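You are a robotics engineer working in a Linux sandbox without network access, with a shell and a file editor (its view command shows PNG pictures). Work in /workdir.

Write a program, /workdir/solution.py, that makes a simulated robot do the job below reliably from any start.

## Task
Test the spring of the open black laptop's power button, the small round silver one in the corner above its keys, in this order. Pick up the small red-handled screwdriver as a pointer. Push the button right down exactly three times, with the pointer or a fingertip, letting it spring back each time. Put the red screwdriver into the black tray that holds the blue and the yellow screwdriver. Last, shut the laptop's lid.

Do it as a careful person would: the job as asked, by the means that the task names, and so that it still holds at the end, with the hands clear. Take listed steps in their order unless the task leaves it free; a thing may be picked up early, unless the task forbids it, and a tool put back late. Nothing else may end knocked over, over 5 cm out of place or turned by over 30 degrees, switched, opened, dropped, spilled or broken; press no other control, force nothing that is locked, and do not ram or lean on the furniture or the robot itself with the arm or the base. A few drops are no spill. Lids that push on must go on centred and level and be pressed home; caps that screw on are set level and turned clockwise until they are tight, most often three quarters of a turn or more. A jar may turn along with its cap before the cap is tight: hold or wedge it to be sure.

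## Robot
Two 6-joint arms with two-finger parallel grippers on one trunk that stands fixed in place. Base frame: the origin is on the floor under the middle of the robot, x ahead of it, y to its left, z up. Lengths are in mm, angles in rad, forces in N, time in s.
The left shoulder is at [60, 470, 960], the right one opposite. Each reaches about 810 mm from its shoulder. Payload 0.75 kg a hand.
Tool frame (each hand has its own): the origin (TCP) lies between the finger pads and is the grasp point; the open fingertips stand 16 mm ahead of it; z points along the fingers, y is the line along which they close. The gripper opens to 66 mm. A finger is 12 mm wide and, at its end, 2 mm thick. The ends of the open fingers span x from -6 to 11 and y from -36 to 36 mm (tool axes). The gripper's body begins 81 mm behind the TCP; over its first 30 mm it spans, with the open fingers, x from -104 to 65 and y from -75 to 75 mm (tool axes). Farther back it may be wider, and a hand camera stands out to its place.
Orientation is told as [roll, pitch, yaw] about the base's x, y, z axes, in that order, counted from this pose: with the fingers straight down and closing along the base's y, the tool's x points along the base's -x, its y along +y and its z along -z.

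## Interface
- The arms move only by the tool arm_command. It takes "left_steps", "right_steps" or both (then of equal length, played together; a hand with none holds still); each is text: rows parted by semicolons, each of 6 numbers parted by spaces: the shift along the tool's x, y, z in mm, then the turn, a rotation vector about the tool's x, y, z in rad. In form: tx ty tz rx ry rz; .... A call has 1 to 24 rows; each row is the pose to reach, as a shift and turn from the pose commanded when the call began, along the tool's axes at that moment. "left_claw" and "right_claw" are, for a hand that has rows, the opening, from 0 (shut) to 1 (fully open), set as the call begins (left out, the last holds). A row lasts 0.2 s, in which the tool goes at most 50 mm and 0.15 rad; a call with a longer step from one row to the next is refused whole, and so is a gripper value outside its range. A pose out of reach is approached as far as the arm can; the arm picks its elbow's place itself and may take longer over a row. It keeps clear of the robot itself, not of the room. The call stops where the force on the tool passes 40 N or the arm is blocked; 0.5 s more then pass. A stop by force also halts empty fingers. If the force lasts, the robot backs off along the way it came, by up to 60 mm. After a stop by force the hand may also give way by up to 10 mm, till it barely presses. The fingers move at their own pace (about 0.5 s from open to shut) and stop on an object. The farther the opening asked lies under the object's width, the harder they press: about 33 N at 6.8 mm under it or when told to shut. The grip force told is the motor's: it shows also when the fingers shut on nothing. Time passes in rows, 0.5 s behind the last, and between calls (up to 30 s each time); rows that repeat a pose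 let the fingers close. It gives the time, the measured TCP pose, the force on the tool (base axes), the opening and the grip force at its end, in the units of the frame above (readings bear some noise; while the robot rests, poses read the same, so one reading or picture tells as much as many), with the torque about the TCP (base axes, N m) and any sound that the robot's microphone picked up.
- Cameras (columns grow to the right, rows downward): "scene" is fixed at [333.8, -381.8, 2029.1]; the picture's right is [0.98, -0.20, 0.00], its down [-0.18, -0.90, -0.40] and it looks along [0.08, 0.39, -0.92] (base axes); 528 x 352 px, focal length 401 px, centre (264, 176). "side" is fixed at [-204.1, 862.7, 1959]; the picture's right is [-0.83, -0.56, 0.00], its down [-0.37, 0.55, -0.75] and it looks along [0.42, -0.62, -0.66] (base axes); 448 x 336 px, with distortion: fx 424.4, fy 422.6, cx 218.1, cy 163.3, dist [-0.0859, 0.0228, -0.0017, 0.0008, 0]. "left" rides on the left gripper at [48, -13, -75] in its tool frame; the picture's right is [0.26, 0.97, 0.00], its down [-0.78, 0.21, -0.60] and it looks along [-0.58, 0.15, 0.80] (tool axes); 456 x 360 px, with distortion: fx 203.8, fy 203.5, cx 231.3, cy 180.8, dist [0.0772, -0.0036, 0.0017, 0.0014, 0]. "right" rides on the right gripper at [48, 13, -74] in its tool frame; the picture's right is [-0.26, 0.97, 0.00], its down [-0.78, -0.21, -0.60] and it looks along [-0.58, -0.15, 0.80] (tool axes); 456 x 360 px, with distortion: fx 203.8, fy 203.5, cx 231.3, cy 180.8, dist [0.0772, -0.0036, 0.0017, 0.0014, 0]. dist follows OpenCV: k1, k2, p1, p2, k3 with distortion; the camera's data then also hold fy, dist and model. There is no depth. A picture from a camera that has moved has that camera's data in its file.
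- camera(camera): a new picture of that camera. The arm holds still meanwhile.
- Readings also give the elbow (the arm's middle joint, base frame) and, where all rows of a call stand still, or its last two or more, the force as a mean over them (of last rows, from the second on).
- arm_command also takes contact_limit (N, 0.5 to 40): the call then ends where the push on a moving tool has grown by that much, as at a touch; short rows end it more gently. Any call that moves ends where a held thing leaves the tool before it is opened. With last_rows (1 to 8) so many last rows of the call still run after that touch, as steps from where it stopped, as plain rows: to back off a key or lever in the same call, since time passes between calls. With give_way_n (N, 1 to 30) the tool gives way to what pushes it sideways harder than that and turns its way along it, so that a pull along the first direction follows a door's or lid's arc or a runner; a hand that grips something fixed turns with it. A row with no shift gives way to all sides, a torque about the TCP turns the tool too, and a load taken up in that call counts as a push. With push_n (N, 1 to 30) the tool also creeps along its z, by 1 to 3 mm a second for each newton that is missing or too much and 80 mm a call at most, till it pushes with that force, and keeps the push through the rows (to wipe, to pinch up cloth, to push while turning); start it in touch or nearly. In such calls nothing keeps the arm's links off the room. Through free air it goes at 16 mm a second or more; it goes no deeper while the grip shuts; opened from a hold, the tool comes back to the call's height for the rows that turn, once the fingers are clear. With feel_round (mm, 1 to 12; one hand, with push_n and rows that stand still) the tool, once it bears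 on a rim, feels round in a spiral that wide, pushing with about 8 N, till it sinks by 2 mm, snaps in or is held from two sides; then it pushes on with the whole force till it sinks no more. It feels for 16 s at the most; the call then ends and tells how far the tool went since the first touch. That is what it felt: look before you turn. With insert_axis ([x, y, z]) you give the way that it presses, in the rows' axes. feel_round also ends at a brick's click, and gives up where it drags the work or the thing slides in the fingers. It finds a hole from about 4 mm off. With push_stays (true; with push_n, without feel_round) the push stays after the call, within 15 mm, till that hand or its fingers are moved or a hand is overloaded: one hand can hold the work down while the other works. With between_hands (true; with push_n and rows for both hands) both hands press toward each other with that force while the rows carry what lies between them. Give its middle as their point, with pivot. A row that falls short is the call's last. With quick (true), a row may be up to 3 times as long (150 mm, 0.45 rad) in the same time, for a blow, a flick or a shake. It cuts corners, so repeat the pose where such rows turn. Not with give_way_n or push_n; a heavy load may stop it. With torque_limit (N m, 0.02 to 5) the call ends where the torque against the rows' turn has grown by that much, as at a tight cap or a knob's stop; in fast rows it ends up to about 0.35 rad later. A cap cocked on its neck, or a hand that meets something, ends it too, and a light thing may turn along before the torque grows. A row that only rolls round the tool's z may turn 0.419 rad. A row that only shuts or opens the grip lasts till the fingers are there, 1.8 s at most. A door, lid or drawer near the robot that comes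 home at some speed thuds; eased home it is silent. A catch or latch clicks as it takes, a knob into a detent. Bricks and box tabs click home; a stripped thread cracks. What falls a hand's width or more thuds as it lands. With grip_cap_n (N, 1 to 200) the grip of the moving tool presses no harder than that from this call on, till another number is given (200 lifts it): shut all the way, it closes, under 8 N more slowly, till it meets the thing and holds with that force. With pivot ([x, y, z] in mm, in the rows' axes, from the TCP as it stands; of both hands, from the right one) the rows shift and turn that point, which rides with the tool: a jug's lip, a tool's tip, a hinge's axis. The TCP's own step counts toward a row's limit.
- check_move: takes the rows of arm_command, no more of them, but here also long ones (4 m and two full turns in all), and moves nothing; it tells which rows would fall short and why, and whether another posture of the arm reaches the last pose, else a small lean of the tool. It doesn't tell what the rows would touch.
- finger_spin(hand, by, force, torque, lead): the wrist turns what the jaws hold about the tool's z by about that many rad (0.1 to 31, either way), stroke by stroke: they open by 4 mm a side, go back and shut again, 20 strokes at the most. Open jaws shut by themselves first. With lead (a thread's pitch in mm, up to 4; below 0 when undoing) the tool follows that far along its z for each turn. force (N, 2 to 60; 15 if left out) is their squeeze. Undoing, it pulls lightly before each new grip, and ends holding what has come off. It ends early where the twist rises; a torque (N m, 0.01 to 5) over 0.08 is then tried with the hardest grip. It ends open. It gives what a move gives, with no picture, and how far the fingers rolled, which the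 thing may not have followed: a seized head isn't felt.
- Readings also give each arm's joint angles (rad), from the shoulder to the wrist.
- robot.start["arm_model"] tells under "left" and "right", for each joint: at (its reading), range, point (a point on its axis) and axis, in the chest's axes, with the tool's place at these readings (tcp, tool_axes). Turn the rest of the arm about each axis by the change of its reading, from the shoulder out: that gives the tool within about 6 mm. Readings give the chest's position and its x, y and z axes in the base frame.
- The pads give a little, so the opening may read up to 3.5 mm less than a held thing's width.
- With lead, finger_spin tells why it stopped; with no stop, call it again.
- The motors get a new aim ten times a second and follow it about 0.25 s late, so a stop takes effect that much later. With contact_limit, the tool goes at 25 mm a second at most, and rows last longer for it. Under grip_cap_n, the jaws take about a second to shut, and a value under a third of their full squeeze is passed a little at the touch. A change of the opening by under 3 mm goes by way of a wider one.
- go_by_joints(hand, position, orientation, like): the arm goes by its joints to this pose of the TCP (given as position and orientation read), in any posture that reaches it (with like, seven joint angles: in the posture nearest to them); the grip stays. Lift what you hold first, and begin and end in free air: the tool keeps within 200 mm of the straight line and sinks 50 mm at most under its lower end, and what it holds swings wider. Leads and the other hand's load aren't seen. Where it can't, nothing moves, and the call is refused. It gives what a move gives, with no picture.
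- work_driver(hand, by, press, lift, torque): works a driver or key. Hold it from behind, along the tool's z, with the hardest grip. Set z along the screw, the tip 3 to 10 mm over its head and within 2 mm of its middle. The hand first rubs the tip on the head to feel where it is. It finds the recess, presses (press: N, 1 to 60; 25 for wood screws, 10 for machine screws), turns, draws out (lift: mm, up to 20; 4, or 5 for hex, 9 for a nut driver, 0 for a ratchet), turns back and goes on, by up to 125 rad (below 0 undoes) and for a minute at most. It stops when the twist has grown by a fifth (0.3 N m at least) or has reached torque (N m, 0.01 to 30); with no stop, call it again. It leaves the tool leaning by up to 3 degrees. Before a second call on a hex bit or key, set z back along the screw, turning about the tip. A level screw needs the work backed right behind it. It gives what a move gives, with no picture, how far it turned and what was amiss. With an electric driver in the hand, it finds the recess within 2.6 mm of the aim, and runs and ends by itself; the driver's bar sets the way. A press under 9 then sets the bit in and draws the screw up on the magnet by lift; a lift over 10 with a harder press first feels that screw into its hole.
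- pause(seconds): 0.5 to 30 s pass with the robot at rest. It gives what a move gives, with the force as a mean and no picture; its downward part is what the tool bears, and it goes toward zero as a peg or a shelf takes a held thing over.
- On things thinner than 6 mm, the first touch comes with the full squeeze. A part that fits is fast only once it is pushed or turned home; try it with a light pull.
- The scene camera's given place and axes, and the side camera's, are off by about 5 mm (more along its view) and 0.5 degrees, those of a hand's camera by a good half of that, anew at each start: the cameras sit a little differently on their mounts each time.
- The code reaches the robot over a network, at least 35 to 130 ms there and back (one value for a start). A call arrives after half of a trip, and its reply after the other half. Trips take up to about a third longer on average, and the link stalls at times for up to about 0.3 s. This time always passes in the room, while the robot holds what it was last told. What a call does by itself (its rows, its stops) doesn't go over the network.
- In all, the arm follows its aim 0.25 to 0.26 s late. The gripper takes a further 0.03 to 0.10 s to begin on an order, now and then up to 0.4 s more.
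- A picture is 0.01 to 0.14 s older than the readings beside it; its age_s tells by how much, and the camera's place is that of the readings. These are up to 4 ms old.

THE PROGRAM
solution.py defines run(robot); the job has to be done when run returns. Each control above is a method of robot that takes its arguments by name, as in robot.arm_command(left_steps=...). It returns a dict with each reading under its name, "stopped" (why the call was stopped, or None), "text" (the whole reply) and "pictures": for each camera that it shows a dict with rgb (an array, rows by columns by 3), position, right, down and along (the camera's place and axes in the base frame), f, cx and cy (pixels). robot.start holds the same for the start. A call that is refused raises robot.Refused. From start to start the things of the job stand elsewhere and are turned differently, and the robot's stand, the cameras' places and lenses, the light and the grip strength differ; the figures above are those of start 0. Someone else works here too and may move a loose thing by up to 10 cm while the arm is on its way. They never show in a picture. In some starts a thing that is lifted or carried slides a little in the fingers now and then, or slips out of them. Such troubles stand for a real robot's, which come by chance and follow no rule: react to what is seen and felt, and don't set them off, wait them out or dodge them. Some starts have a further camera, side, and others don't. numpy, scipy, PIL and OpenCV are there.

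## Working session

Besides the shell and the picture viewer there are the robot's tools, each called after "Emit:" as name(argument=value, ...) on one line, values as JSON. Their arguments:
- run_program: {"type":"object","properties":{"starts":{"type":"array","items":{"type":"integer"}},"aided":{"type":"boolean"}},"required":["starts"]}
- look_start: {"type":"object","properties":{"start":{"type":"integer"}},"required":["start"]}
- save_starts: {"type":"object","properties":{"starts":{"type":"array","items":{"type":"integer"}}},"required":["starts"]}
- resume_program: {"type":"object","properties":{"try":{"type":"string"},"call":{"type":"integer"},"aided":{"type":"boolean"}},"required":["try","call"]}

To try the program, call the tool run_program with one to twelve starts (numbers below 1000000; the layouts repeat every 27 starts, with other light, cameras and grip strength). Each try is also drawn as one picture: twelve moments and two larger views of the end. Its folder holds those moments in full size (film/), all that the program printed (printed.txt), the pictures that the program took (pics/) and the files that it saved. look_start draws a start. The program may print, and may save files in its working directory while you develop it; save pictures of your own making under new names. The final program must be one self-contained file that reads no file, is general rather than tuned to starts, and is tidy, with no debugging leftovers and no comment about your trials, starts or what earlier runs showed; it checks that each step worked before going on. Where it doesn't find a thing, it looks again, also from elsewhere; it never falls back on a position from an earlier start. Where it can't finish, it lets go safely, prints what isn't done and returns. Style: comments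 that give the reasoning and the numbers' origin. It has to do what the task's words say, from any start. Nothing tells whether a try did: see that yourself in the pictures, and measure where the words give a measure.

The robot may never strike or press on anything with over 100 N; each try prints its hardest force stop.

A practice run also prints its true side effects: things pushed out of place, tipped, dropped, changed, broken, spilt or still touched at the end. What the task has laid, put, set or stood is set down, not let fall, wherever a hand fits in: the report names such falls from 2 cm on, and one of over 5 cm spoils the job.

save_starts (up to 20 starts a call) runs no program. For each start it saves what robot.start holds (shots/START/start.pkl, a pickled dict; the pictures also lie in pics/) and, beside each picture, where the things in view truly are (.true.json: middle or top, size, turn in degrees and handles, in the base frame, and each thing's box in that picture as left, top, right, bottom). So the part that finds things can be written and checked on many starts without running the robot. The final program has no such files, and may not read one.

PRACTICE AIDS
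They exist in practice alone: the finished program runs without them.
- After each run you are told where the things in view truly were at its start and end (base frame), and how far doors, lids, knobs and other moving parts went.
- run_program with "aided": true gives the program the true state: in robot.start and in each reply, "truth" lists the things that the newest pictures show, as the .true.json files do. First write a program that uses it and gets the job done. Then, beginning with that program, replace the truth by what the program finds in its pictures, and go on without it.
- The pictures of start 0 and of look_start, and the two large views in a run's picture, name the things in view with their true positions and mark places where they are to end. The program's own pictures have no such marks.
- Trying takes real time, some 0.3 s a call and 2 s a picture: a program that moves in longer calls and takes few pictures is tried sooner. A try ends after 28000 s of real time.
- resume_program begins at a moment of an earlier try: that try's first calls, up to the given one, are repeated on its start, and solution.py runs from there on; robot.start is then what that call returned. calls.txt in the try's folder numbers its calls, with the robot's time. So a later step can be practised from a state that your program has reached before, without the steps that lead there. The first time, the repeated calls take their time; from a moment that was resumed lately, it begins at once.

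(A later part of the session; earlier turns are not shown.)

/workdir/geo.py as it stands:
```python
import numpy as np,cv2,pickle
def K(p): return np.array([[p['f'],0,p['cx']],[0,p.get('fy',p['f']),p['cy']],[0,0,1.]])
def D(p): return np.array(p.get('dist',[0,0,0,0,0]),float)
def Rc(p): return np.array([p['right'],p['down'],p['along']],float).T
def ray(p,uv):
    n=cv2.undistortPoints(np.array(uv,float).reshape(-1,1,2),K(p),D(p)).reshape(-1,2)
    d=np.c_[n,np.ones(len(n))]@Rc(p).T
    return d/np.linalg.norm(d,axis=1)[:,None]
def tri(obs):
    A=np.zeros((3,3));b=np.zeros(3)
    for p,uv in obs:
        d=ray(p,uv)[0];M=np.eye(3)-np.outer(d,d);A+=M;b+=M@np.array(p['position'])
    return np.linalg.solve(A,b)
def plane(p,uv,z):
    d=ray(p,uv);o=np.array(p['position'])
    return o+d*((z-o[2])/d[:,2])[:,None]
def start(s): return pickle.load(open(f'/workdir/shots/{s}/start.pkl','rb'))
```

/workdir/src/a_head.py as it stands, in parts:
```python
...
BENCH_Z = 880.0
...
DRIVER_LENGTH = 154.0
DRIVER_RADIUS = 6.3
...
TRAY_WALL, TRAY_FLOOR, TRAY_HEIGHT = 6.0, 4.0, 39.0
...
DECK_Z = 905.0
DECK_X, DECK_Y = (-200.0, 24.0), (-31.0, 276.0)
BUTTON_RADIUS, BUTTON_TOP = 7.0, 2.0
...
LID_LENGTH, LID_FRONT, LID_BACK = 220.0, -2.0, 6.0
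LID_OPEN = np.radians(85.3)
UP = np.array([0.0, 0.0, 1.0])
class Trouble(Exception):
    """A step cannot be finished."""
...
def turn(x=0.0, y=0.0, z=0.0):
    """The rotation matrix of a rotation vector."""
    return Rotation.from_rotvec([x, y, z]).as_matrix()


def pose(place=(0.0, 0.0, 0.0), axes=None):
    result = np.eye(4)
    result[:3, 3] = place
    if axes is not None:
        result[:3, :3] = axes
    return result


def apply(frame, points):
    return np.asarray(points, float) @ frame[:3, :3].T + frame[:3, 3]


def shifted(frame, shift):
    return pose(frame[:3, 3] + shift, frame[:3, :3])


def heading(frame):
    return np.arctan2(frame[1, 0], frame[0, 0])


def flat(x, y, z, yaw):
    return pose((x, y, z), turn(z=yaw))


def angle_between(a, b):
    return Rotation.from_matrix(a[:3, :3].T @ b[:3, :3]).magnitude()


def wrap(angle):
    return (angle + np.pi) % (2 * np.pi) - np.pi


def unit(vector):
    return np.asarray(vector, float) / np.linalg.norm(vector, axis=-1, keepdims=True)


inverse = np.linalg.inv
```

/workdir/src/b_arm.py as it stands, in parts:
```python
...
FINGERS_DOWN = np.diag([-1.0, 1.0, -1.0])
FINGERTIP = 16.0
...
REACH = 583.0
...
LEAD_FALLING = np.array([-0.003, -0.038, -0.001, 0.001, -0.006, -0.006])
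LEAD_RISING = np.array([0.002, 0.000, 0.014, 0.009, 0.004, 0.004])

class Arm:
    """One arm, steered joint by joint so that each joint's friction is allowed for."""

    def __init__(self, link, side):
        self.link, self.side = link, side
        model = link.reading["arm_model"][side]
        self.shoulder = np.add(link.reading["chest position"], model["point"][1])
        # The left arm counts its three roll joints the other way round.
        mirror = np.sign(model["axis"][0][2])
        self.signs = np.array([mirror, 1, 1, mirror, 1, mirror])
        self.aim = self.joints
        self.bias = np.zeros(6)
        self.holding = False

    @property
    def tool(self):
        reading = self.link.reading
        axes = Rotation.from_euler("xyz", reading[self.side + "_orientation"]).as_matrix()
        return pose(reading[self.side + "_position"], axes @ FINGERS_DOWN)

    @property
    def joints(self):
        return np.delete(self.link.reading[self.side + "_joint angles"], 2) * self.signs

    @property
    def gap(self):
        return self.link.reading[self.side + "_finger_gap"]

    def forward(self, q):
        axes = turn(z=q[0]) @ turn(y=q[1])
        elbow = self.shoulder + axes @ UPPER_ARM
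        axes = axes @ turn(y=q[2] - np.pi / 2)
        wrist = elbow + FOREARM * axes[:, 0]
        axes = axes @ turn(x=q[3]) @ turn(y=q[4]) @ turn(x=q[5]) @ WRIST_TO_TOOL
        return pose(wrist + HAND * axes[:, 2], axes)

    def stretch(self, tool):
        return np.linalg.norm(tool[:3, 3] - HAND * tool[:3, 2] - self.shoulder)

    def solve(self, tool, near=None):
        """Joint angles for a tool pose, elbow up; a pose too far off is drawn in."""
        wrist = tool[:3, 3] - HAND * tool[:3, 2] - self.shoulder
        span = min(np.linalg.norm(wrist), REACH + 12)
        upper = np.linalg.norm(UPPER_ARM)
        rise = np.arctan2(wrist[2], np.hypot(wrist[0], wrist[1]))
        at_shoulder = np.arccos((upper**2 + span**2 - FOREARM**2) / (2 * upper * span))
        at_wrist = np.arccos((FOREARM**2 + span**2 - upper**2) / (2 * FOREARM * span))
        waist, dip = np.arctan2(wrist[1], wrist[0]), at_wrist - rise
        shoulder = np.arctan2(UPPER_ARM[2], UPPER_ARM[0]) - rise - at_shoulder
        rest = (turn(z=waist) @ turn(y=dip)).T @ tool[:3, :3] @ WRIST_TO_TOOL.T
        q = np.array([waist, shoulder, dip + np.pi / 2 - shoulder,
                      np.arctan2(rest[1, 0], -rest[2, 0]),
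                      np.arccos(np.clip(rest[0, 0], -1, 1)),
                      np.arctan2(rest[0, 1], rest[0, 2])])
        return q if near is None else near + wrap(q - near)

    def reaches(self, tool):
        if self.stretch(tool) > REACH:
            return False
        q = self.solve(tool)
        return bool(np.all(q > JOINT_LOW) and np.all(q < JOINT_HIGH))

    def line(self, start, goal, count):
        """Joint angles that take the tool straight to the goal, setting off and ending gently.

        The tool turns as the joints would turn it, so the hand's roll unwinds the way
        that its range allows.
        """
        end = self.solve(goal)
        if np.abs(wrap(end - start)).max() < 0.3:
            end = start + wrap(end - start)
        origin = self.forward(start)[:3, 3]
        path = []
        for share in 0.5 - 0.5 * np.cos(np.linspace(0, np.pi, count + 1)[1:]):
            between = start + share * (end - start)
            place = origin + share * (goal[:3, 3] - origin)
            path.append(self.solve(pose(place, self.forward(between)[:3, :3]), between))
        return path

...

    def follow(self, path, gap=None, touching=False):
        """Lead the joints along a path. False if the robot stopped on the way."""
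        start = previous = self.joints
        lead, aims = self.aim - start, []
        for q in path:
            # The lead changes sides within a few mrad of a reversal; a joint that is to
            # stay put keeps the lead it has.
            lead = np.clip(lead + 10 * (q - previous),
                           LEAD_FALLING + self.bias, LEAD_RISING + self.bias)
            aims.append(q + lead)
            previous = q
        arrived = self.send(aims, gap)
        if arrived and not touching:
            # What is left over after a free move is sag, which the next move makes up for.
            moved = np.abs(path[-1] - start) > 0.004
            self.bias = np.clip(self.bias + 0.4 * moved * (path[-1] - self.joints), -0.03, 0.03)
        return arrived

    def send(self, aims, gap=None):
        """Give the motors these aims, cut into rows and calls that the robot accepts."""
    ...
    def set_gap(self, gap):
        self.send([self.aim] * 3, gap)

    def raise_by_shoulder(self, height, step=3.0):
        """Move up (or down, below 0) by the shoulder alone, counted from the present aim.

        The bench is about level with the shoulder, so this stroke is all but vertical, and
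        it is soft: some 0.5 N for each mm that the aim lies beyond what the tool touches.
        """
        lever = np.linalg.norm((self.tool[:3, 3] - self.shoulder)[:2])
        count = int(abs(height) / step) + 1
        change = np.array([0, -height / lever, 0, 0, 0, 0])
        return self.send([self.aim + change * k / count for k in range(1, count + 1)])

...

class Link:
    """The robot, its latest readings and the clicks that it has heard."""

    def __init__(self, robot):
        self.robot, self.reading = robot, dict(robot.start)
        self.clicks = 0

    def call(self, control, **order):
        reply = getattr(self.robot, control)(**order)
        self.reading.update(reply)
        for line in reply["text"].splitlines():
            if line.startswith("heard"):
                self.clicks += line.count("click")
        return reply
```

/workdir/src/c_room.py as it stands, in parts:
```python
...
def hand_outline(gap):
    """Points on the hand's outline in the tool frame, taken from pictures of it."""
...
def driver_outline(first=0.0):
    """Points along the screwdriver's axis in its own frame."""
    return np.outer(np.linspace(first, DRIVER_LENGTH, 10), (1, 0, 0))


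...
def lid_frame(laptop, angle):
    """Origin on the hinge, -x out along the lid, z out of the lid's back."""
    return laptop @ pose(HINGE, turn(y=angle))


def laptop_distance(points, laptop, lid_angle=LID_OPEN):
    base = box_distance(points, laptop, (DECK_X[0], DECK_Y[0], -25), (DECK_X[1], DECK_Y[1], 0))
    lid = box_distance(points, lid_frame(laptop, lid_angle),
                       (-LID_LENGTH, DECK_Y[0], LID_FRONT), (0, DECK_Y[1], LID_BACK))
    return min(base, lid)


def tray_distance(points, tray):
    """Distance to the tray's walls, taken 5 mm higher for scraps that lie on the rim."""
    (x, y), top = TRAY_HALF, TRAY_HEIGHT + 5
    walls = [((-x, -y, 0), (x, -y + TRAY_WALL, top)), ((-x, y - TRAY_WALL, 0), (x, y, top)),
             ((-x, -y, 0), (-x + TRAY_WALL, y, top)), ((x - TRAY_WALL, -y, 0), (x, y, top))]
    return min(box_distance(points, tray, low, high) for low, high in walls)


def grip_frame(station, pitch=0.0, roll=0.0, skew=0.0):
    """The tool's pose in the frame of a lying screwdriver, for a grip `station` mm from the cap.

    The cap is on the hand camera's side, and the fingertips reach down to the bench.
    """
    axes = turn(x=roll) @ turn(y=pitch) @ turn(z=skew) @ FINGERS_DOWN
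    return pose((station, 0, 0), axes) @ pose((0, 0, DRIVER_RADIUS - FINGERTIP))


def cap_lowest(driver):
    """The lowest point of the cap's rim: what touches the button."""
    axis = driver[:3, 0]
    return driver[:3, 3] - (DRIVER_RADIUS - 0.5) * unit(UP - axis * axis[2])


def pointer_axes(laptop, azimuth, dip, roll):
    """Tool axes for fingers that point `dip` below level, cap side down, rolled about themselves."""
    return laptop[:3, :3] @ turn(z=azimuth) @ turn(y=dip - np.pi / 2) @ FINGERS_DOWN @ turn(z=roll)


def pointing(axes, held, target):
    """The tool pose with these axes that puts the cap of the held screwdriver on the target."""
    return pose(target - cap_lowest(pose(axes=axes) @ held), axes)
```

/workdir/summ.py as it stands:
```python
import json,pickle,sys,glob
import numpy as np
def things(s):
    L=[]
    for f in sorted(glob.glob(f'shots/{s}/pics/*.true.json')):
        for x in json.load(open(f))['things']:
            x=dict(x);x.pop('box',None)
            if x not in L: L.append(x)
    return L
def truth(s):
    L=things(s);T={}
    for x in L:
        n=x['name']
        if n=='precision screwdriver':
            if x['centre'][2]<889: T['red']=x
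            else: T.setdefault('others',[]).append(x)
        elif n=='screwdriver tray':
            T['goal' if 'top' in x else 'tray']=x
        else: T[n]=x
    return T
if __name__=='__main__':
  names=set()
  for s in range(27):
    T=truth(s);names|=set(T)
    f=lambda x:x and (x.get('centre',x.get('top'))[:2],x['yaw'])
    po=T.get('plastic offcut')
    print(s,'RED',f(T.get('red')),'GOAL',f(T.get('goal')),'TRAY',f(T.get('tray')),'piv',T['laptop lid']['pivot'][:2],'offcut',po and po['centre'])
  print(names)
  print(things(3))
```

View /workdir/v/z.png

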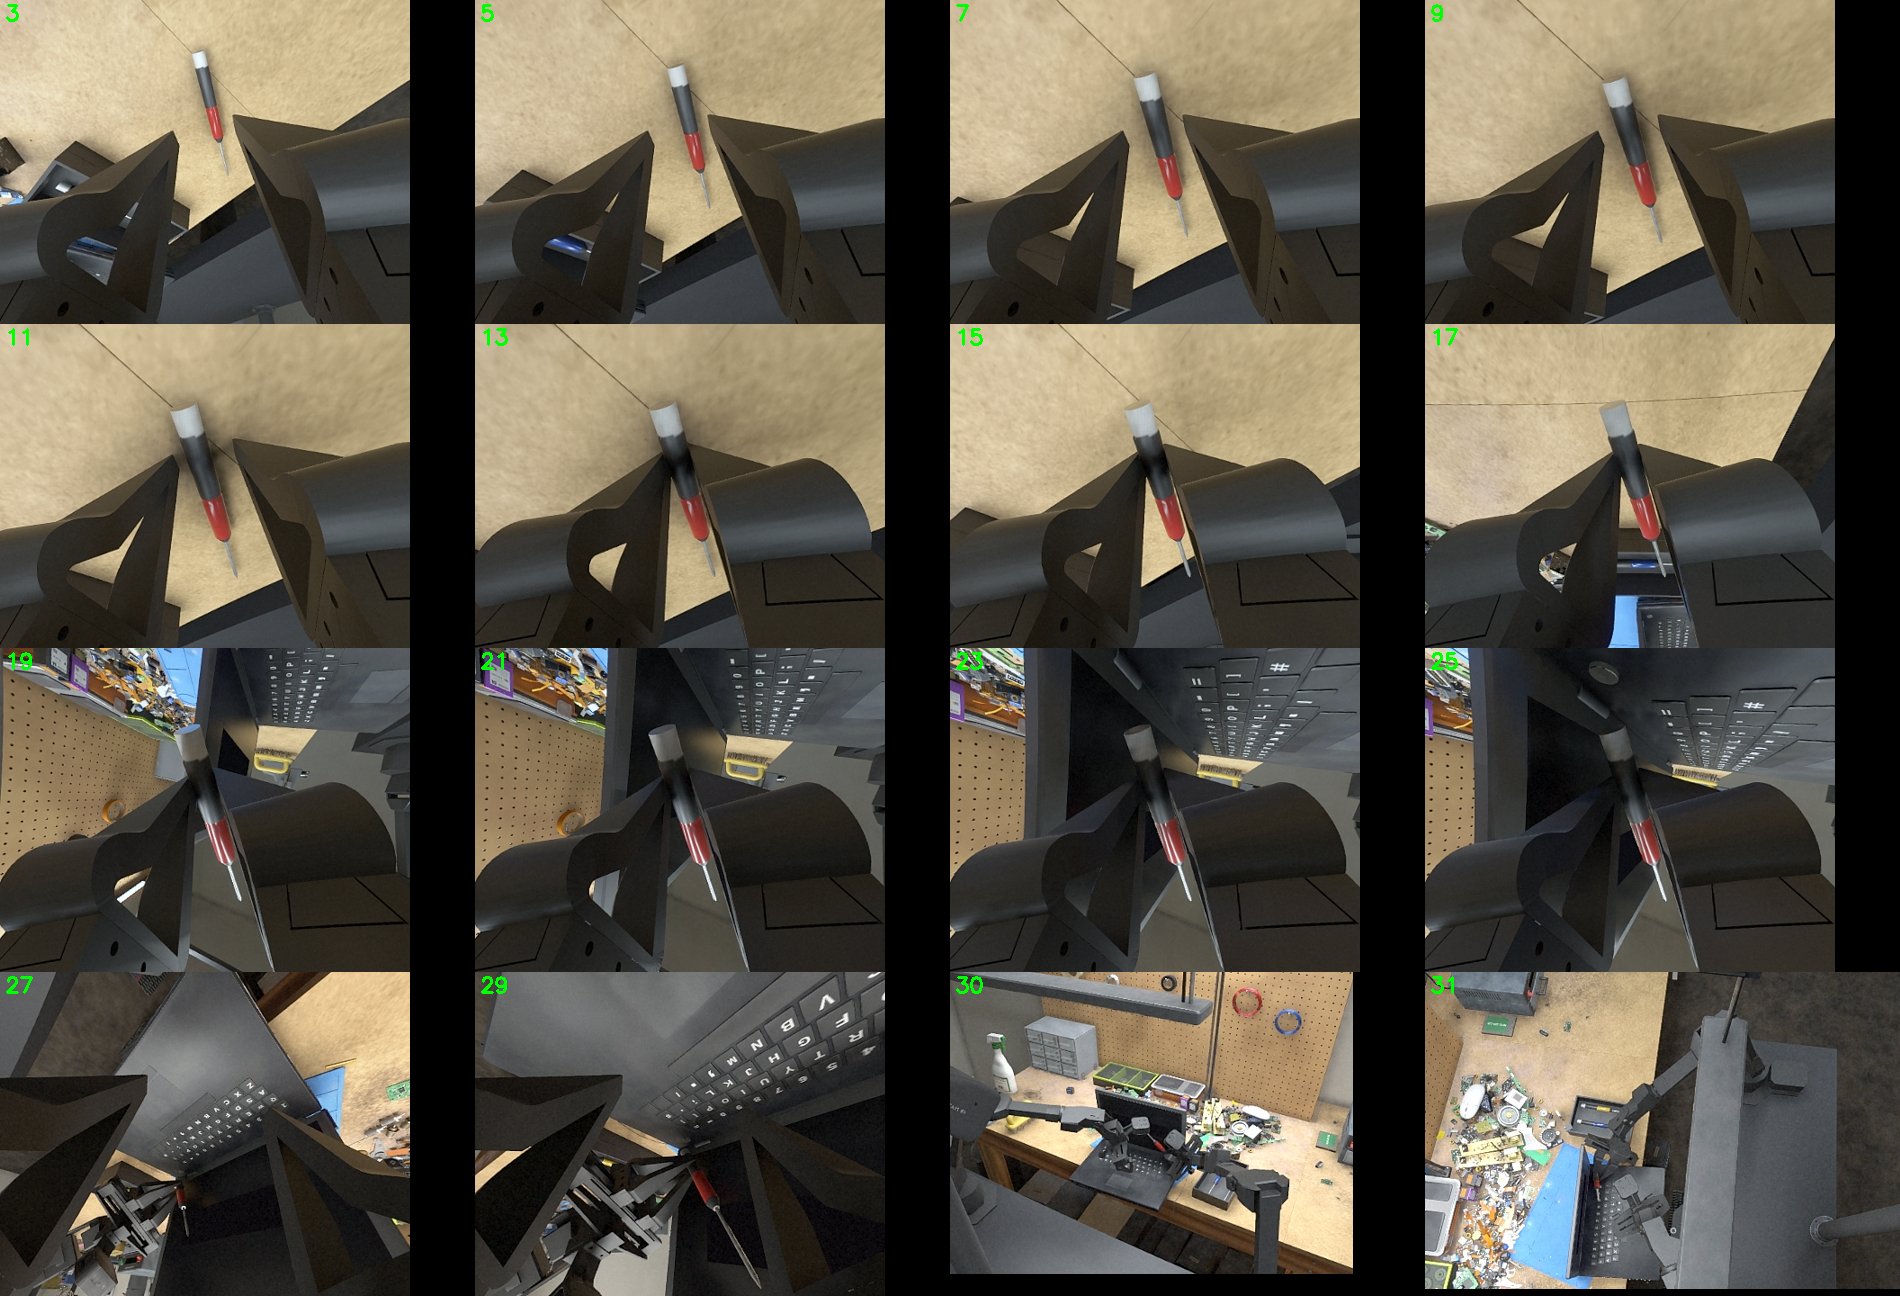

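```bash
cd /workdir && cat > t5.py <<'E'
exec(''.join(open(f'src/{f}.py').read() for f in('a_head','b_arm','c_room')))
from geo import start
from summ import truth
import sys
np.set_printoptions(precision=2,suppress=True,linewidth=200)
class Rb: start=start(0)
arm=Arm(Link(Rb),'right')
H=hand_outline(12)
for s in range(27):
    T=truth(s);r=T['red'];y=np.radians(r['yaw']);e=np.array([-np.sin(y),np.cos(y),0]);c=np.array(r['centre']);g=c+50*e
    rad=(g-arm.shoulder)[:2]
    print(s,r['centre'],'grip radius %.0f'%np.linalg.norm(rad),'cap dir vs radial %.0f'%np.degrees(wrap(np.arctan2(e[1],e[0])-np.arctan2(rad[1],rad[0]))),'tray',T['goal']['top'][:2],T['laptop lid']['pivot'][:2],[ (k,v.get('centre')) for k,v in T.items() if 'eraser' in k][:1])
for st,pitch in [(27,0),(36,0),(27,10),(27,-10),(33,15)]:
  held=inverse(grip_frame(st,np.radians(pitch)))
  seen=set();print('station',st,pitch,held[:3,3])
  for s in range(27):
    T=truth(s);piv=T['laptop lid']['pivot']
    if tuple(piv) in seen or piv[0]==490 or piv[1] in(50,150): continue
    seen.add(tuple(piv))
    lap=flat(piv[0]-10.6,piv[1]-123.7,905,np.radians(3.6));g=T['goal']
    tray=flat(*g['top'][:2],880,np.radians(g['yaw']-3.4+90))
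    res=[]
    for az,dip,roll in itertools.product(range(20,100,5),range(25,65,5),range(-70,71,10)):
        ax=pointer_axes(lap,*np.radians([az,dip,roll]))
        t=pointing(ax,held,apply(lap,[0,0,2]));far=shifted(t,-60*ax[:,2]+12*UP)
        if not(arm.reaches(shifted(t,12*UP)) and arm.reaches(shifted(t,-15*UP)) and arm.reaches(far)): continue
        P=apply(t,H);d=t@held
        c=min(laptop_distance(P,lap),tray_distance(P,tray),laptop_distance(apply(d,driver_outline(25)),lap)-5)
        lean=np.degrees(np.arccos(d[2,0]));camz=apply(t,[48,13,-74])[2]-905
        res.append((min(c,13)*2-lean*.2+min(camz,50)*.1,az,dip,roll,c,lean,camz,arm.stretch(t),*arm.solve(t)[3:]))
    res.sort(reverse=True);print(s,piv[:2],len(res),np.array(res[0]))
E
python3 t5.py
```

```text
0 [631.0, -293.0, 887.0] grip radius 611 cap dir vs radial -73 tray [544.0, -124.0] [540.0, 200.0] []
1 [484.0, -386.0, 887.0] grip radius 393 cap dir vs radial -139 tray [482.0, -241.0] [490.0, 50.0] []
2 [557.0, -410.0, 887.0] grip radius 452 cap dir vs radial -165 tray [436.0, -208.0] [490.0, 100.0] []
3 [669.0, -384.0, 887.0] grip radius 604 cap dir vs radial 100 tray [469.0, -250.0] [490.0, 50.0] []
4 [705.0, -350.0, 887.0] grip radius 630 cap dir vs radial 120 tray [532.0, -191.0] [540.0, 100.0] []
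5 [511.0, -337.0, 887.0] grip radius 424 cap dir vs radial 158 tray [482.0, -241.0] [490.0, 50.0] []
6 [508.0, -284.0, 887.0] grip radius 533 cap dir vs radial 18 tray [482.0, -141.0] [490.0, 150.0] []
7 [576.0, -397.0, 887.0] grip radius 557 cap dir vs radial 43 tray [432.0, -241.0] [440.0, 50.0] []
8 [544.0, -474.0, 887.0] grip radius 530 cap dir vs radial 22 tray [497.0, -279.0] [540.0, 50.0] []
9 [460.0, -433.0, 887.0] grip radius 442 cap dir vs radial -34 tray [482.0, -241.0] [490.0, 50.0] []
10 [459.0, -247.0, 887.0] grip radius 470 cap dir vs radial 72 tray [532.0, -91.0] [540.0, 200.0] []
11 [483.0, -377.0, 887.0] grip radius 383 cap dir vs radial 174 tray [532.0, -241.0] [540.0, 50.0] []
12 [591.0, -378.0, 887.0] grip radius 536 cap dir vs radial 91 tray [419.0, -282.0] [440.0, 100.0] []
13 [558.0, -468.0, 887.0] grip radius 470 cap dir vs radial 122 tray [452.0, -270.0] [490.0, 50.0] []
14 [511.0, -308.0, 887.0] grip radius 474 cap dir vs radial 93 tray [509.0, -101.0] [540.0, 200.0] []
15 [515.0, -396.0, 887.0] grip radius 509 cap dir vs radial -16 tray [422.0, -285.0] [440.0, 50.0] []
16 [504.0, -468.0, 887.0] grip radius 450 cap dir vs radial -80 tray [482.0, -241.0] [490.0, 50.0] []
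17 [467.0, -442.0, 887.0] grip radius 408 cap dir vs radial 87 tray [441.0, -272.0] [490.0, 50.0] []
18 [578.0, -395.0, 887.0] grip radius 559 cap dir vs radial 43 tray [428.0, -251.0] [440.0, 50.0] []
19 [386.0, -486.0, 887.0] grip radius 376 cap dir vs radial -9 tray [432.0, -291.0] [440.0, 0.0] []
20 [546.0, -345.0, 887.0] grip radius 543 cap dir vs radial -34 tray [520.0, -213.0] [540.0, 100.0] []
21 [624.0, -381.0, 887.0] grip radius 521 cap dir vs radial 178 tray [482.0, -260.0] [540.0, 50.0] []
22 [539.0, -488.0, 887.0] grip radius 505 cap dir vs radial 56 tray [376.0, -261.0] [440.0, 50.0] []
23 [495.0, -365.0, 887.0] grip radius 433 cap dir vs radial -104 tray [437.0, -187.0] [490.0, 100.0] []
24 [518.0, -496.0, 887.0] grip radius 509 cap dir vs radial 1 tray [454.0, -326.0] [490.0, 50.0] []
25 [600.0, -409.0, 887.0] grip radius 507 cap dir vs radial 136 tray [481.0, -252.0] [490.0, 50.0] []
26 [383.0, -409.0, 887.0] grip radius 333 cap dir vs radial -81 tray [442.0, -205.0] [440.0, 100.0] []
station 27 0 [27.   0.   9.7]
0 [540.0, 200.0] 405 [ 14.4   60.    25.   -40.    10.83  46.03  19.39 543.95   1.23   0.3   -2.05]
4 [540.0, 100.0] 1320 [  9.05  55.    30.   -30.     7.35  41.41  26.31 485.89   1.38   0.29  -2.07]
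12 [440.0, 100.0] 1561 [  8.6   55.    25.   -50.     8.7   54.37  20.83 399.41   2.64   0.32   2.68]
19 [440.0, 0.0] 1472 [  9.05  55.    30.   -30.     7.35  41.41  26.31 347.83   2.1    0.38  -2.85]
station 36 0 [36.   0.   9.7]
0 [540.0, 200.0] 359 [ 19.36  60.    25.   -40.    13.86  46.03  25.64 545.72   1.17   0.29  -1.98]
4 [540.0, 100.0] 1259 [ 13.42  60.    30.   -30.     9.2   41.41  33.06 493.42   1.3    0.39  -2.04]
12 [440.0, 100.0] 1565 [ 12.99  70.    30.   -50.    10.44  56.17  33.36 422.11   1.66   0.44  -2.82]
19 [440.0, 0.0] 1485 [ 13.42  60.    30.   -30.     9.2   41.41  33.06 356.07   1.88   0.44  -2.7 ]
station 27 10 [26.59  0.   14.39]
0 [540.0, 200.0] 465 [ 17.42  60.    25.   -40.    11.75  40.79  20.71 540.92   1.26   0.3   -2.08]
4 [540.0, 100.0] 1351 [ 12.52  55.    35.   -30.     8.18  37.04  35.68 496.05   0.93   0.34  -1.63]
12 [440.0, 100.0] 1562 [ 13.45  55.    25.   -50.    10.58  49.68  22.28 396.07   2.64   0.32   2.68]
19 [440.0, 0.0] 1478 [ 12.52  55.    35.   -30.     8.18  37.04  35.68 358.91   1.72   0.3   -2.47]
station 27 -10 [26.59  0.    5.01]
0 [540.0, 200.0] 366 [ 10.33  60.    25.   -40.     9.53  52.39  17.55 547.21   1.2    0.3   -2.02]
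4 [540.0, 100.0] 1303 [  5.77  60.    30.   -30.     6.6   49.32  24.22 493.62   1.34   0.39  -2.08]
12 [440.0, 100.0] 1560 [  3.46  55.    25.   -50.     6.78  59.98  18.92 402.84   2.65   0.31   2.68]
19 [440.0, 0.0] 1469 [  5.77  60.    30.   -30.     6.6   49.32  24.22 355.88   1.92   0.46  -2.75]
station 33 15 [31.88  0.   18.24]
0 [540.0, 200.0] 453 [ 20.84  60.    25.   -40.    14.69  38.74  25.84 539.36   1.24   0.29  -2.06]
4 [540.0, 100.0] 1318 [ 19.37  35.    40.   -60.    12.94  57.57  51.39 505.81  -0.38   0.35  -0.58]
12 [440.0, 100.0] 1574 [ 19.37  35.    40.   -60.    12.94  57.57  51.39 446.73  -0.89   0.33   0.04]
19 [440.0, 0.0] 1487 [ 16.81  25.    40.   -60.    11.66  57.57  51.39 380.68  -1.23   0.34   0.45]
```

```bash
cd /workdir && python3 - <<'E'
import re
p='src/c_room.py';s=open(p).read()
old=s[s.index('def grip_frame'):s.index('def cap_lowest')]
new='''def grip_frame(station, pitch=0.0, roll=0.0, skew=0.0):
    """The tool's pose in the frame of a lying screwdriver, for a grip `station` mm from the cap.

    Without skew the cap is on the hand camera's side. The shut fingers' lowest corner
    (6 mm along, 8 mm across) is on the bench.
    """
    axes = turn(z=skew) @ turn(x=roll) @ turn(y=pitch) @ FINGERS_DOWN
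    depth = (DRIVER_RADIUS - 6 * abs(axes[2, 0]) - 8 * abs(axes[2, 1])) / -axes[2, 2]
    return pose((station, 0, 0), axes) @ pose((0, 0, depth - FINGERTIP))


'''
s=s.replace(old,new);open(p,'w').write(s)

p='src/b_arm.py';s=open(p).read()
old=s[s.index('    def line(self'):s.index('    def follow(')]
new='''    def line(self, goal, step):
        """Joint angles that take the tool straight to a near goal, at about `step` mm a row."""
        start, end = self.joints, self.solve(goal, self.joints)
        origin = self.forward(start)[:3, 3]
        count = max(np.linalg.norm(goal[:3, 3] - origin) / step, np.abs(end - start).max() / 0.08)
        path = []
        for share in eased(int(count) + 2):
            between = start + share * (end - start)
            place = origin + share * (goal[:3, 3] - origin)
            path.append(self.solve(pose(place, self.forward(between)[:3, :3]), between))
        return path

    def sweep(self, start, end, step=25.0):
        """Joint angles that go evenly from start to end: no limit or singularity lies between."""
        distance = np.linalg.norm(self.forward(end)[:3, 3] - self.forward(start)[:3, 3])
        count = max(distance / step, np.abs(end - start).max() / 0.09)
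        return [start + share * (end - start) for share in eased(int(count) + 2)]

    def move(self, goal, step=15.0, gap=None):
        """Go straight to a near tool pose through free air."""
        for _ in range(3):
            if self.follow(self.line(goal, step), gap):
                return
        raise Trouble(f"the {self.side} arm is held up on its way")

'''
s=s.replace(old,new)
s=s.replace('''class Arm:''','''def eased(count):
    """Shares of a way, in `count` steps that set off and end gently."""
    return 0.5 - 0.5 * np.cos(np.linspace(0, np.pi, count + 1)[1:])


class Arm:''')
open(p,'w').write(s)
E
cat > src/e_job.py <<'E'


# ----------------------------------------------------------------------------
# The job
# ----------------------------------------------------------------------------
# The grip lies on the black part of the handle: near enough to the cap for a stiff
# pointer, far enough for the hand to clear the deck.
GRIP_STATION = 35.0
GRIP_GAP = 30.0


class Job:
    def __init__(self, robot):
        self.link = Link(robot)
        self.right, self.left = Arm(self.link, "right"), Arm(self.link, "left")
        self.laptop = self.tray = None
        self.lid_angle = LID_OPEN
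        self.held = None
        self.presses = 0

    # -- getting about --------------------------------------------------------
    def clearance(self, tool, gap, held=None):
        """The least distance from the hand, and what it holds, to the laptop and the tray."""
        points = apply(tool, hand_outline(gap))
        if held is not None:
            points = np.vstack([points, apply(tool @ held, driver_outline())])
        return min(laptop_distance(points, self.laptop, self.lid_angle),
                   tray_distance(points, self.tray), points[:, 2].min() - BENCH_Z + 20)

    def travel(self, arm, goal, gap=None):
        """Go to a tool pose by the shortest of a few routes that keeps 30 mm off things."""
        held = self.held if arm.holding else None
        width = max(arm.gap, gap or 0)

        def stopovers(tool):
            inward = unit((arm.shoulder - tool[:3, 3]) * (1, 1, 0))
            poses = [shifted(tool, up * UP + back * inward)
                     for up, back in ((40, 0), (90, 0), (40, 100), (110, 100), (180, 160))]
            return [[]] + [[arm.solve(p)] for p in poses if arm.reaches(p)]

        def lacking(route):
            tools = [arm.forward(a + share * (b - a)) for a, b in zip(route, route[1:])
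                     for share in np.linspace(0, 1, 4 + int(5 * np.abs(b - a).max()))]
            places = np.array([tool[:3, 3] for tool in tools])
            clear = np.array([self.clearance(tool, width, held) for tool in tools])
            way = np.r_[0, np.cumsum(np.linalg.norm(np.diff(places, axis=0), axis=1))]
            # Near either end no more can be asked than the end itself has.
            wanted = np.minimum(30, np.minimum(clear[0] + way / 5, clear[-1] + (way[-1] - way) / 5))
            return (wanted - clear).max() + way[-1] / 100 + len(route) / 2

        for _ in range(3):
            route = min(([arm.joints] + first + last + [arm.solve(goal)]
                         for first in stopovers(arm.tool) for last in stopovers(goal)), key=lacking)
            note("travel", arm.side, len(route), lacking(route))  #dev
            if arm.follow([q for a, b in zip(route, route[1:]) for q in arm.sweep(a, b)], gap):
                return
        raise Trouble(f"the {arm.side} arm is held up on its way")

    # -- picking up -----------------------------------------------------------
    def plan_grip(self, driver):
        """The tool pose to take the screwdriver, and whether that grip will do for the job.

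        A grip for the job stands nearly upright on the handle. Where that is out of reach,
        any slanted grip serves to fetch the screwdriver nearer.
        """
        upright = itertools.product([GRIP_STATION], (0, 5, -5, 10), (0, 6, -6, 12, -12), (0, 12, -12))
        slanted = itertools.product((20, 45, 75), range(-35, 36, 7), range(-21, 22, 7),
                                    (0, 20, -20, 35, -35, 180, 160, -160, 145, -145))
        for fit, choices in ((True, upright), (False, slanted)):
            plans = []
            for station, pitch, roll, skew in choices:
                tool = driver @ grip_frame(station, *np.radians([pitch, roll, skew]))
                if not (self.right.reaches(tool) and self.right.reaches(backed(tool, 30))):
                    continue
                clear = self.clearance(tool, GRIP_GAP)
                unwinding = abs(self.right.solve(tool)[5] - self.right.joints[5])
                cost = (abs(pitch) / (1 if fit else 3) + abs(roll) + min(abs(skew), 180 - abs(skew)) / 2
                        + 3 * max(0, 10 - clear) + 2 * unwinding)
                if clear > 2:
                    plans.append((cost, tool, (station, pitch, roll, skew)))
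            if plans:
                cost, tool, how = min(plans, key=lambda plan: plan[0])
                note("grip", fit, how, cost)  #dev
                return tool, fit
        raise Trouble("the red screwdriver lies where no grip reaches it")

    def within_reach(self, arm, tool):
        """The pose itself, or the nearest one toward the shoulder that the arm reaches."""
        inward = unit((arm.shoulder - tool[:3, 3]) * (1, 1, 0))
        excess = max(0, arm.stretch(tool) - REACH)
        return shifted(tool, 1.2 * excess * inward)

    def grasp(self, driver):
        """Home in on the screwdriver and shut the fingers on it.

        The hand camera's errors shrink with its distance, so it looks anew from 100, 30
        and 10 mm. Returns whether the grip will do for the job, or None after a miss.
        """
        arm, distance = self.right, 100
        tool, fit = self.plan_grip(driver)
        for _ in range(8):
            above = self.within_reach(arm, backed(tool, distance))
            if np.abs(arm.solve(above) - arm.joints).max() > 0.5:
                self.travel(arm, above, GRIP_GAP)
            else:
                arm.move(above, gap=GRIP_GAP)
            seen = self.see_driver(driver)
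            if seen is None:
                return None
            driver, before = seen, tool
            tool, fit = self.plan_grip(driver)
            shift = np.linalg.norm(tool[:3, 3] - before[:3, 3])
            note("homing", distance, shift, angle_between(tool, before), state(arm, above))  #dev
            if shift > 40 or angle_between(tool, before) > 0.5:
                distance = 100
            elif distance == 100 or shift > 12:
                distance = 30
            elif distance == 30 or shift > 5:
                distance = 12
            else:
                break
        else:
            return None
        arm.move(backed(tool, 5), step=5)
        arm.touch_down(25)
        note("down", state(arm, tool))  #dev
        self.link.call("camera", camera="right")  #dev
        arm.set_gap(0)
        note("shut", state(arm, tool))  #dev
        if not 9 < arm.gap < 15:
            self.let_go(GRIP_GAP)
            return None
        self.held = inverse(arm.tool) @ driver
        self.held[1, 3] = 0
        arm.holding = True
        return fit

    def let_go(self, gap):
        """Open the fingers where they are and draw them straight up."""
        arm = self.right
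        arm.holding = False
        arm.set_gap(gap)
        arm.lift(12)
        arm.move(self.within_reach(arm, shifted(arm.tool, 55 * UP)))

    def fetch_nearer(self):
        """Carry the screwdriver just above the bench to where an upright grip reaches it."""
        arm = self.right
        arm.lift(8)
        start = arm.tool
        inward = unit((arm.shoulder - start[:3, 3]) * (1, 1, 0))
        choices = []
        for way, veer in itertools.product(range(30, 260, 15), np.radians(range(-60, 61, 15))):
            goal = shifted(start, way * turn(z=veer) @ inward)
            driver = goal @ self.held
            ends = apply(driver, driver_outline())
            upright = driver @ grip_frame(GRIP_STATION)
            room = min(tray_distance(ends, self.tray), laptop_distance(ends, self.laptop),
                       min(self.clearance(shifted(start, share * (goal - start)[:3, 3]), 12, self.held)
                           for share in (0.3, 0.6, 1)) + 20)
            if arm.reaches(goal):
                choices.append((2 * max(0, arm.stretch(upright) - REACH + 30) + 3 * max(0, 45 - room)
                                + way / 5, goal))
        goal = min(choices, key=lambda choice: choice[0])[1]
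        arm.move(goal, step=10)
        arm.touch_down(30)
        driver = arm.tool @ self.held
        self.let_go(GRIP_GAP)
        return lying(driver)

    def pick_up(self):
        driver = self.find_driver()
        for _ in range(7):
            fit = self.grasp(driver)
            if fit:
                self.right.lift(15)
                self.see_held()
                return
            driver = self.find_driver() if fit is None else self.fetch_nearer()
        raise Trouble("the red screwdriver could not be picked up")

    # -- the button -----------------------------------------------------------
    def plan_pointer(self):
        """Tool axes, in the laptop's frame, for pressing with the screwdriver's cap.

        The button lies 16 mm from the lid, so the hand comes in aslant from the front
        right; of the slants within reach it takes the one with the most room.
        """
        arm, button, plans = self.right, apply(self.laptop, (0, 0, BUTTON_TOP)), []
        outline = hand_outline(12)
        for azimuth, dip, roll in itertools.product(range(40, 91, 5), range(25, 46, 5), range(-50, 21, 10)):
            axes = pointer_axes(*np.radians([azimuth, dip, roll]))
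            tool = pointing(self.laptop[:3, :3] @ axes, self.held, button)
            if all(map(arm.reaches, (shifted(tool, 15 * UP), shifted(tool, -15 * UP),
                                     backed(shifted(tool, 10 * UP), 110)))):
                points = apply(tool, outline)
                shaft = apply(tool @ self.held, driver_outline(25))
                clear = min(laptop_distance(points, self.laptop), tray_distance(points, self.tray),
                            laptop_distance(shaft, self.laptop) - 5)
                lean = np.degrees(np.arccos((tool @ self.held)[2, 0]))
                # The steeper the fingers, the better the camera sees the deck.
                plans.append((2 * min(clear, 13) - 0.2 * lean + 0.15 * dip, axes, (azimuth, dip, roll, clear)))
        if not plans:
            raise Trouble("the button is out of reach")
        note("pointer", max(plans, key=lambda plan: plan[0])[2])  #dev
        return max(plans, key=lambda plan: plan[0])[1]

    def test_button(self):
        arm = self.right
        axes = self.laptop[:3, :3] @ self.plan_pointer()
        seen = self.laptop

        def hover(height):
            return pointing(axes, self.held, apply(seen, (0, 0, BUTTON_TOP + height)))

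        self.travel(arm, backed(hover(20), 110))
        seen = self.see_laptop(seen)
        for height, distance in ((16, 55), (12, 20), (10, 0)):
            goal = backed(hover(height), distance)
            arm.move(goal, step=10)
            note("approach", distance, state(arm, goal))  #dev
            seen = self.see_laptop(seen)
        for _ in range(8):
            if self.presses >= 3:
                break
            before = self.link.clicks
            arm.touch_down(30, firm=10)
            note("pressed", self.link.clicks, state(arm, hover(0)))  #dev
            self.link.call("camera", camera="right")  #dev
            arm.lift(10)
            note("lifted", self.link.clicks, state(arm, hover(10)))  #dev
            self.presses += self.link.clicks - before
        arm.move(backed(hover(20), 110))

    # -- the tray -------------------------------------------------------------
    def stow(self):
        arm = self.right
        tray, lane = self.tray, -12
        berth = pose((DRIVER_LENGTH / 2, lane, TRAY_FLOOR + DRIVER_RADIUS), turn(z=np.pi))
        if tray[0, 0] > 0:
            berth = pose((-DRIVER_LENGTH / 2, lane, TRAY_FLOOR + DRIVER_RADIUS))

        def above(height):
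            return shifted(self.tray @ berth @ inverse(self.held), height * UP)

        self.travel(arm, self.within_reach(arm, above(110)))
        self.see_tray()
        for height in (50, 18):
            arm.move(above(height))
            note("tray", height, state(arm, above(height)))  #dev
            self.see_tray()
        arm.move(above(6), step=5)
        arm.touch_down(25)
        note("down", state(arm, above(0)))  #dev
        self.let_go(20)
        self.link.call("camera", camera="right")  #dev

    # -- the lid --------------------------------------------------------------
    def shut_lid(self):
        arm = self.left
        axes = self.laptop[:3, :3] @ pointer_axes(-np.pi / 2, np.radians(40), 0) @ turn(z=np.pi)

        def at(angle, radius, overlap=35):
            tip = apply(lid_frame(self.laptop, np.radians(angle)), (-radius, DECK_Y[1] - overlap, LID_BACK + 4))
            return backed(pose(tip, axes), FINGERTIP)

        self.travel(arm, at(108, 150, -50), gap=0)
        self.link.call("camera", camera="left")  #dev
        arm.move(at(108, 150))
        note("behind", state(arm, at(108, 150)))  #dev
        self.link.call("camera", camera="left")  #dev
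        for a, b in ((108, 70), (70, 35), (35, 6)):  #dev
            arm.follow([arm.solve(at(angle, 150)) for angle in np.arange(a, b - 1, -2.5)], touching=True)
            note("arc", b, state(arm, at(b, 150)))  #dev
            self.link.call("camera", camera="side")  #dev
        arm.touch_down(40, firm=12)
        note("closed", state(arm, at(0, 150)))  #dev
        self.link.call("camera", camera="left")  #dev
        arm.lift(15)
        self.lid_angle = 0
        arm.move(shifted(arm.tool, 100 * UP))
        self.link.call("camera", camera="scene")  #dev

    def run(self):
        self.survey()
        self.pick_up()
        self.test_button()
        self.stow()
        self.travel(self.right, pose((330, -470, 1080), FINGERS_DOWN))
        self.shut_lid()
E
python3 - <<'E'
p='/workdir/src/b_arm.py';s=open(p).read()
old=s[s.index('    def raise_by_shoulder'):s.index('class Link')]
new='''    @property
    def lever(self):
        return np.linalg.norm((self.tool[:3, 3] - self.shoulder)[:2])

    def stroke(self, rise, step=3.0):
        """Move the aim up (or down, below 0) by the shoulder alone.

        The bench is about level with the shoulder, so this stroke is all but vertical, and
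        it is soft: some 0.5 N for each mm that the aim lies beyond what the tool touches.
        """
        count = int(abs(rise) / step) + 1
        change = np.array([0, -rise / self.lever, 0, 0, 0, 0])
        return self.send([self.aim + change * k / count for k in range(1, count + 1)])

    def held_up(self):
        """How far (mm) the tool stays above where a free downward stroke would have left it."""
        free = self.joints
        free[1] = self.aim[1] - self.bias[1] - LEAD_RISING[1]
        return self.tool[2, 3] - self.forward(free)[2, 3]

    def touch_down(self, limit, firm=6.0):
        """Lower the tool until it is held up by `firm` mm. False if it meets nothing."""
        floor = self.tool[2, 3] - limit
        while self.held_up() < firm:
            if self.tool[2, 3] < floor or not self.stroke(min(self.held_up(), 0) - 5, step=2.0):
                return False
            note("   stroke", self.tool[2, 3], self.held_up(), self.link.clicks, self.link.reading[self.side + "_force"])  #dev
        return True

    def lift(self, height):
        """Take the tool straight up off what it touches, without the dip of an ordinary move."""
        goal = self.tool[2, 3] + height
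        slack = self.held_up() + self.lever * (LEAD_RISING[1] - LEAD_FALLING[1])
        self.stroke(height + max(slack, 0), step=6.0)
        for _ in range(3):
            if self.tool[2, 3] < goal - 3:
                self.stroke(goal - self.tool[2, 3] + 1)


'''
s=s.replace(old,new);open(p,'w').write(s)
p='/workdir/src/a_head.py';s=open(p).read()
s=s.replace('''def heading(frame):''','''def backed(tool, distance):
    """A tool pose drawn back along its fingers."""
    return shifted(tool, -distance * tool[:3, 2])


def heading(frame):''')
s=s.replace('''def angle_between''','''def lying(driver):
    """A screwdriver's frame laid level on the bench."""
    return flat(*driver[:2, 3], BENCH_Z + DRIVER_RADIUS, heading(driver))


def angle_between''')
open(p,'w').write(s)
p='/workdir/src/c_room.py';s=open(p).read()
s=s.replace('def pointer_axes(laptop, azimuth','def pointer_axes(azimuth').replace('return laptop[:3, :3] @ turn(z=azimuth)','return turn(z=azimuth)')
open(p,'w').write(s)
E
cat > src/x_dev.py <<'E'


import pickle, traceback
np.set_printoptions(precision=1, suppress=True, linewidth=200)
LOG = []
def fmt(v):
    if isinstance(v, (float, np.floating)): return "%.2f" % v
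    if isinstance(v, tuple): return "(" + " ".join(map(fmt, v)) + ")"
    return str(v)
def note(*a):
    print("[%d]" % (len(LOG) - 1), *map(fmt, a))
def keep(tag, **data):
    LOG[-1][2].setdefault("kept", []).append((tag, data))
def state(arm, goal):
    r = arm.link.reading
    return "t=%.0f at %s err %s ang %.1f qerr %s bias %s F %s gap %.1f" % (r["clock"], arm.tool[:3, 3], arm.tool[:3, 3] - goal[:3, 3], np.degrees(angle_between(arm.tool, goal)),
        np.round(1000 * wrap(arm.joints - arm.solve(goal))).astype(int), np.round(1000 * arm.bias).astype(int), r[arm.side + "_force"], arm.gap)
class Spy:
    def __init__(s, robot):
        s.robot, s.start, s.Refused = robot, robot.start, robot.Refused
        LOG.append(("start", {}, dict(robot.start)))
    def __getattr__(s, name):
        def call(**kw):
            o = getattr(s.robot, name)(**kw)
            LOG.append((name, kw, dict(o)))
            extra = [l for l in o["text"].splitlines() if l.startswith("heard") or "reach" in l]
            if o.get("stopped") or extra: note("   !!", o.get("stopped"), extra)
            return o
        return call
E
cat > src/y_aided.py <<'E'


def true_things(link):
    T = {}
    for x in link.reading["truth"]:
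        n = x["name"]
        if n == "precision screwdriver":
            if x["centre"][2] < 889: T["red"] = x
            else: T.setdefault("others", []).append(x)
        elif n == "screwdriver tray": T["goal" if "top" in x else "tray"] = x
        else: T[n] = x
    return T
def true_driver(x):
    y = np.radians(x["yaw"]); e = np.array([-np.sin(y), np.cos(y), 0])
    return flat(*(np.array(x["centre"]) + 77 * e)[:2], BENCH_Z + DRIVER_RADIUS, y - np.pi / 2)
class Aided(Job):
    def survey(s):
        T = true_things(s.link); piv = T["laptop lid"]["pivot"]
        s.laptop = flat(piv[0] - 10.6, piv[1] - 123.7, DECK_Z, np.radians(3.6))
        t = T.get("tray") or T["others"][0]
        s.tray = flat(*T["goal"]["top"][:2], BENCH_Z, np.radians(t["yaw"] + 90))
    def find_driver(s):
        s.link.call("camera", camera="side")
        T = true_things(s.link)
        if "red" not in T:
            s.link.call("camera", camera="scene"); T = true_things(s.link)
        return true_driver(T["red"])
    def see_driver(s, guess):
        s.link.call("camera", camera="right"); T = true_things(s.link)
        keep("driver", guess=guess, tool=s.right.tool, gap=s.right.gap)
        return true_driver(T["red"]) if "red" in T else s.find_driver()
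    def see_held(s):
        s.link.call("camera", camera="right")
        keep("held", held=s.held, tool=s.right.tool, gap=s.right.gap)
    def see_laptop(s, guess):
        s.link.call("camera", camera="right")
        keep("laptop", guess=guess, held=s.held, tool=s.right.tool, gap=s.right.gap)
        return guess
    def see_tray(s):
        s.link.call("camera", camera="right")
        keep("tray", guess=s.tray, held=s.held, tool=s.right.tool, gap=s.right.gap)
def run(robot):
    try:
        Aided(Spy(robot)).run()
    except Exception:
        traceback.print_exc(file=__import__("sys").stdout)
    pickle.dump(LOG, open("log.pkl", "wb"))
E
cat src/a_head.py src/b_arm.py src/c_room.py src/e_job.py src/x_dev.py src/y_aided.py > solution.py && python3 -c "import solution"
```

```text
(no output)
```

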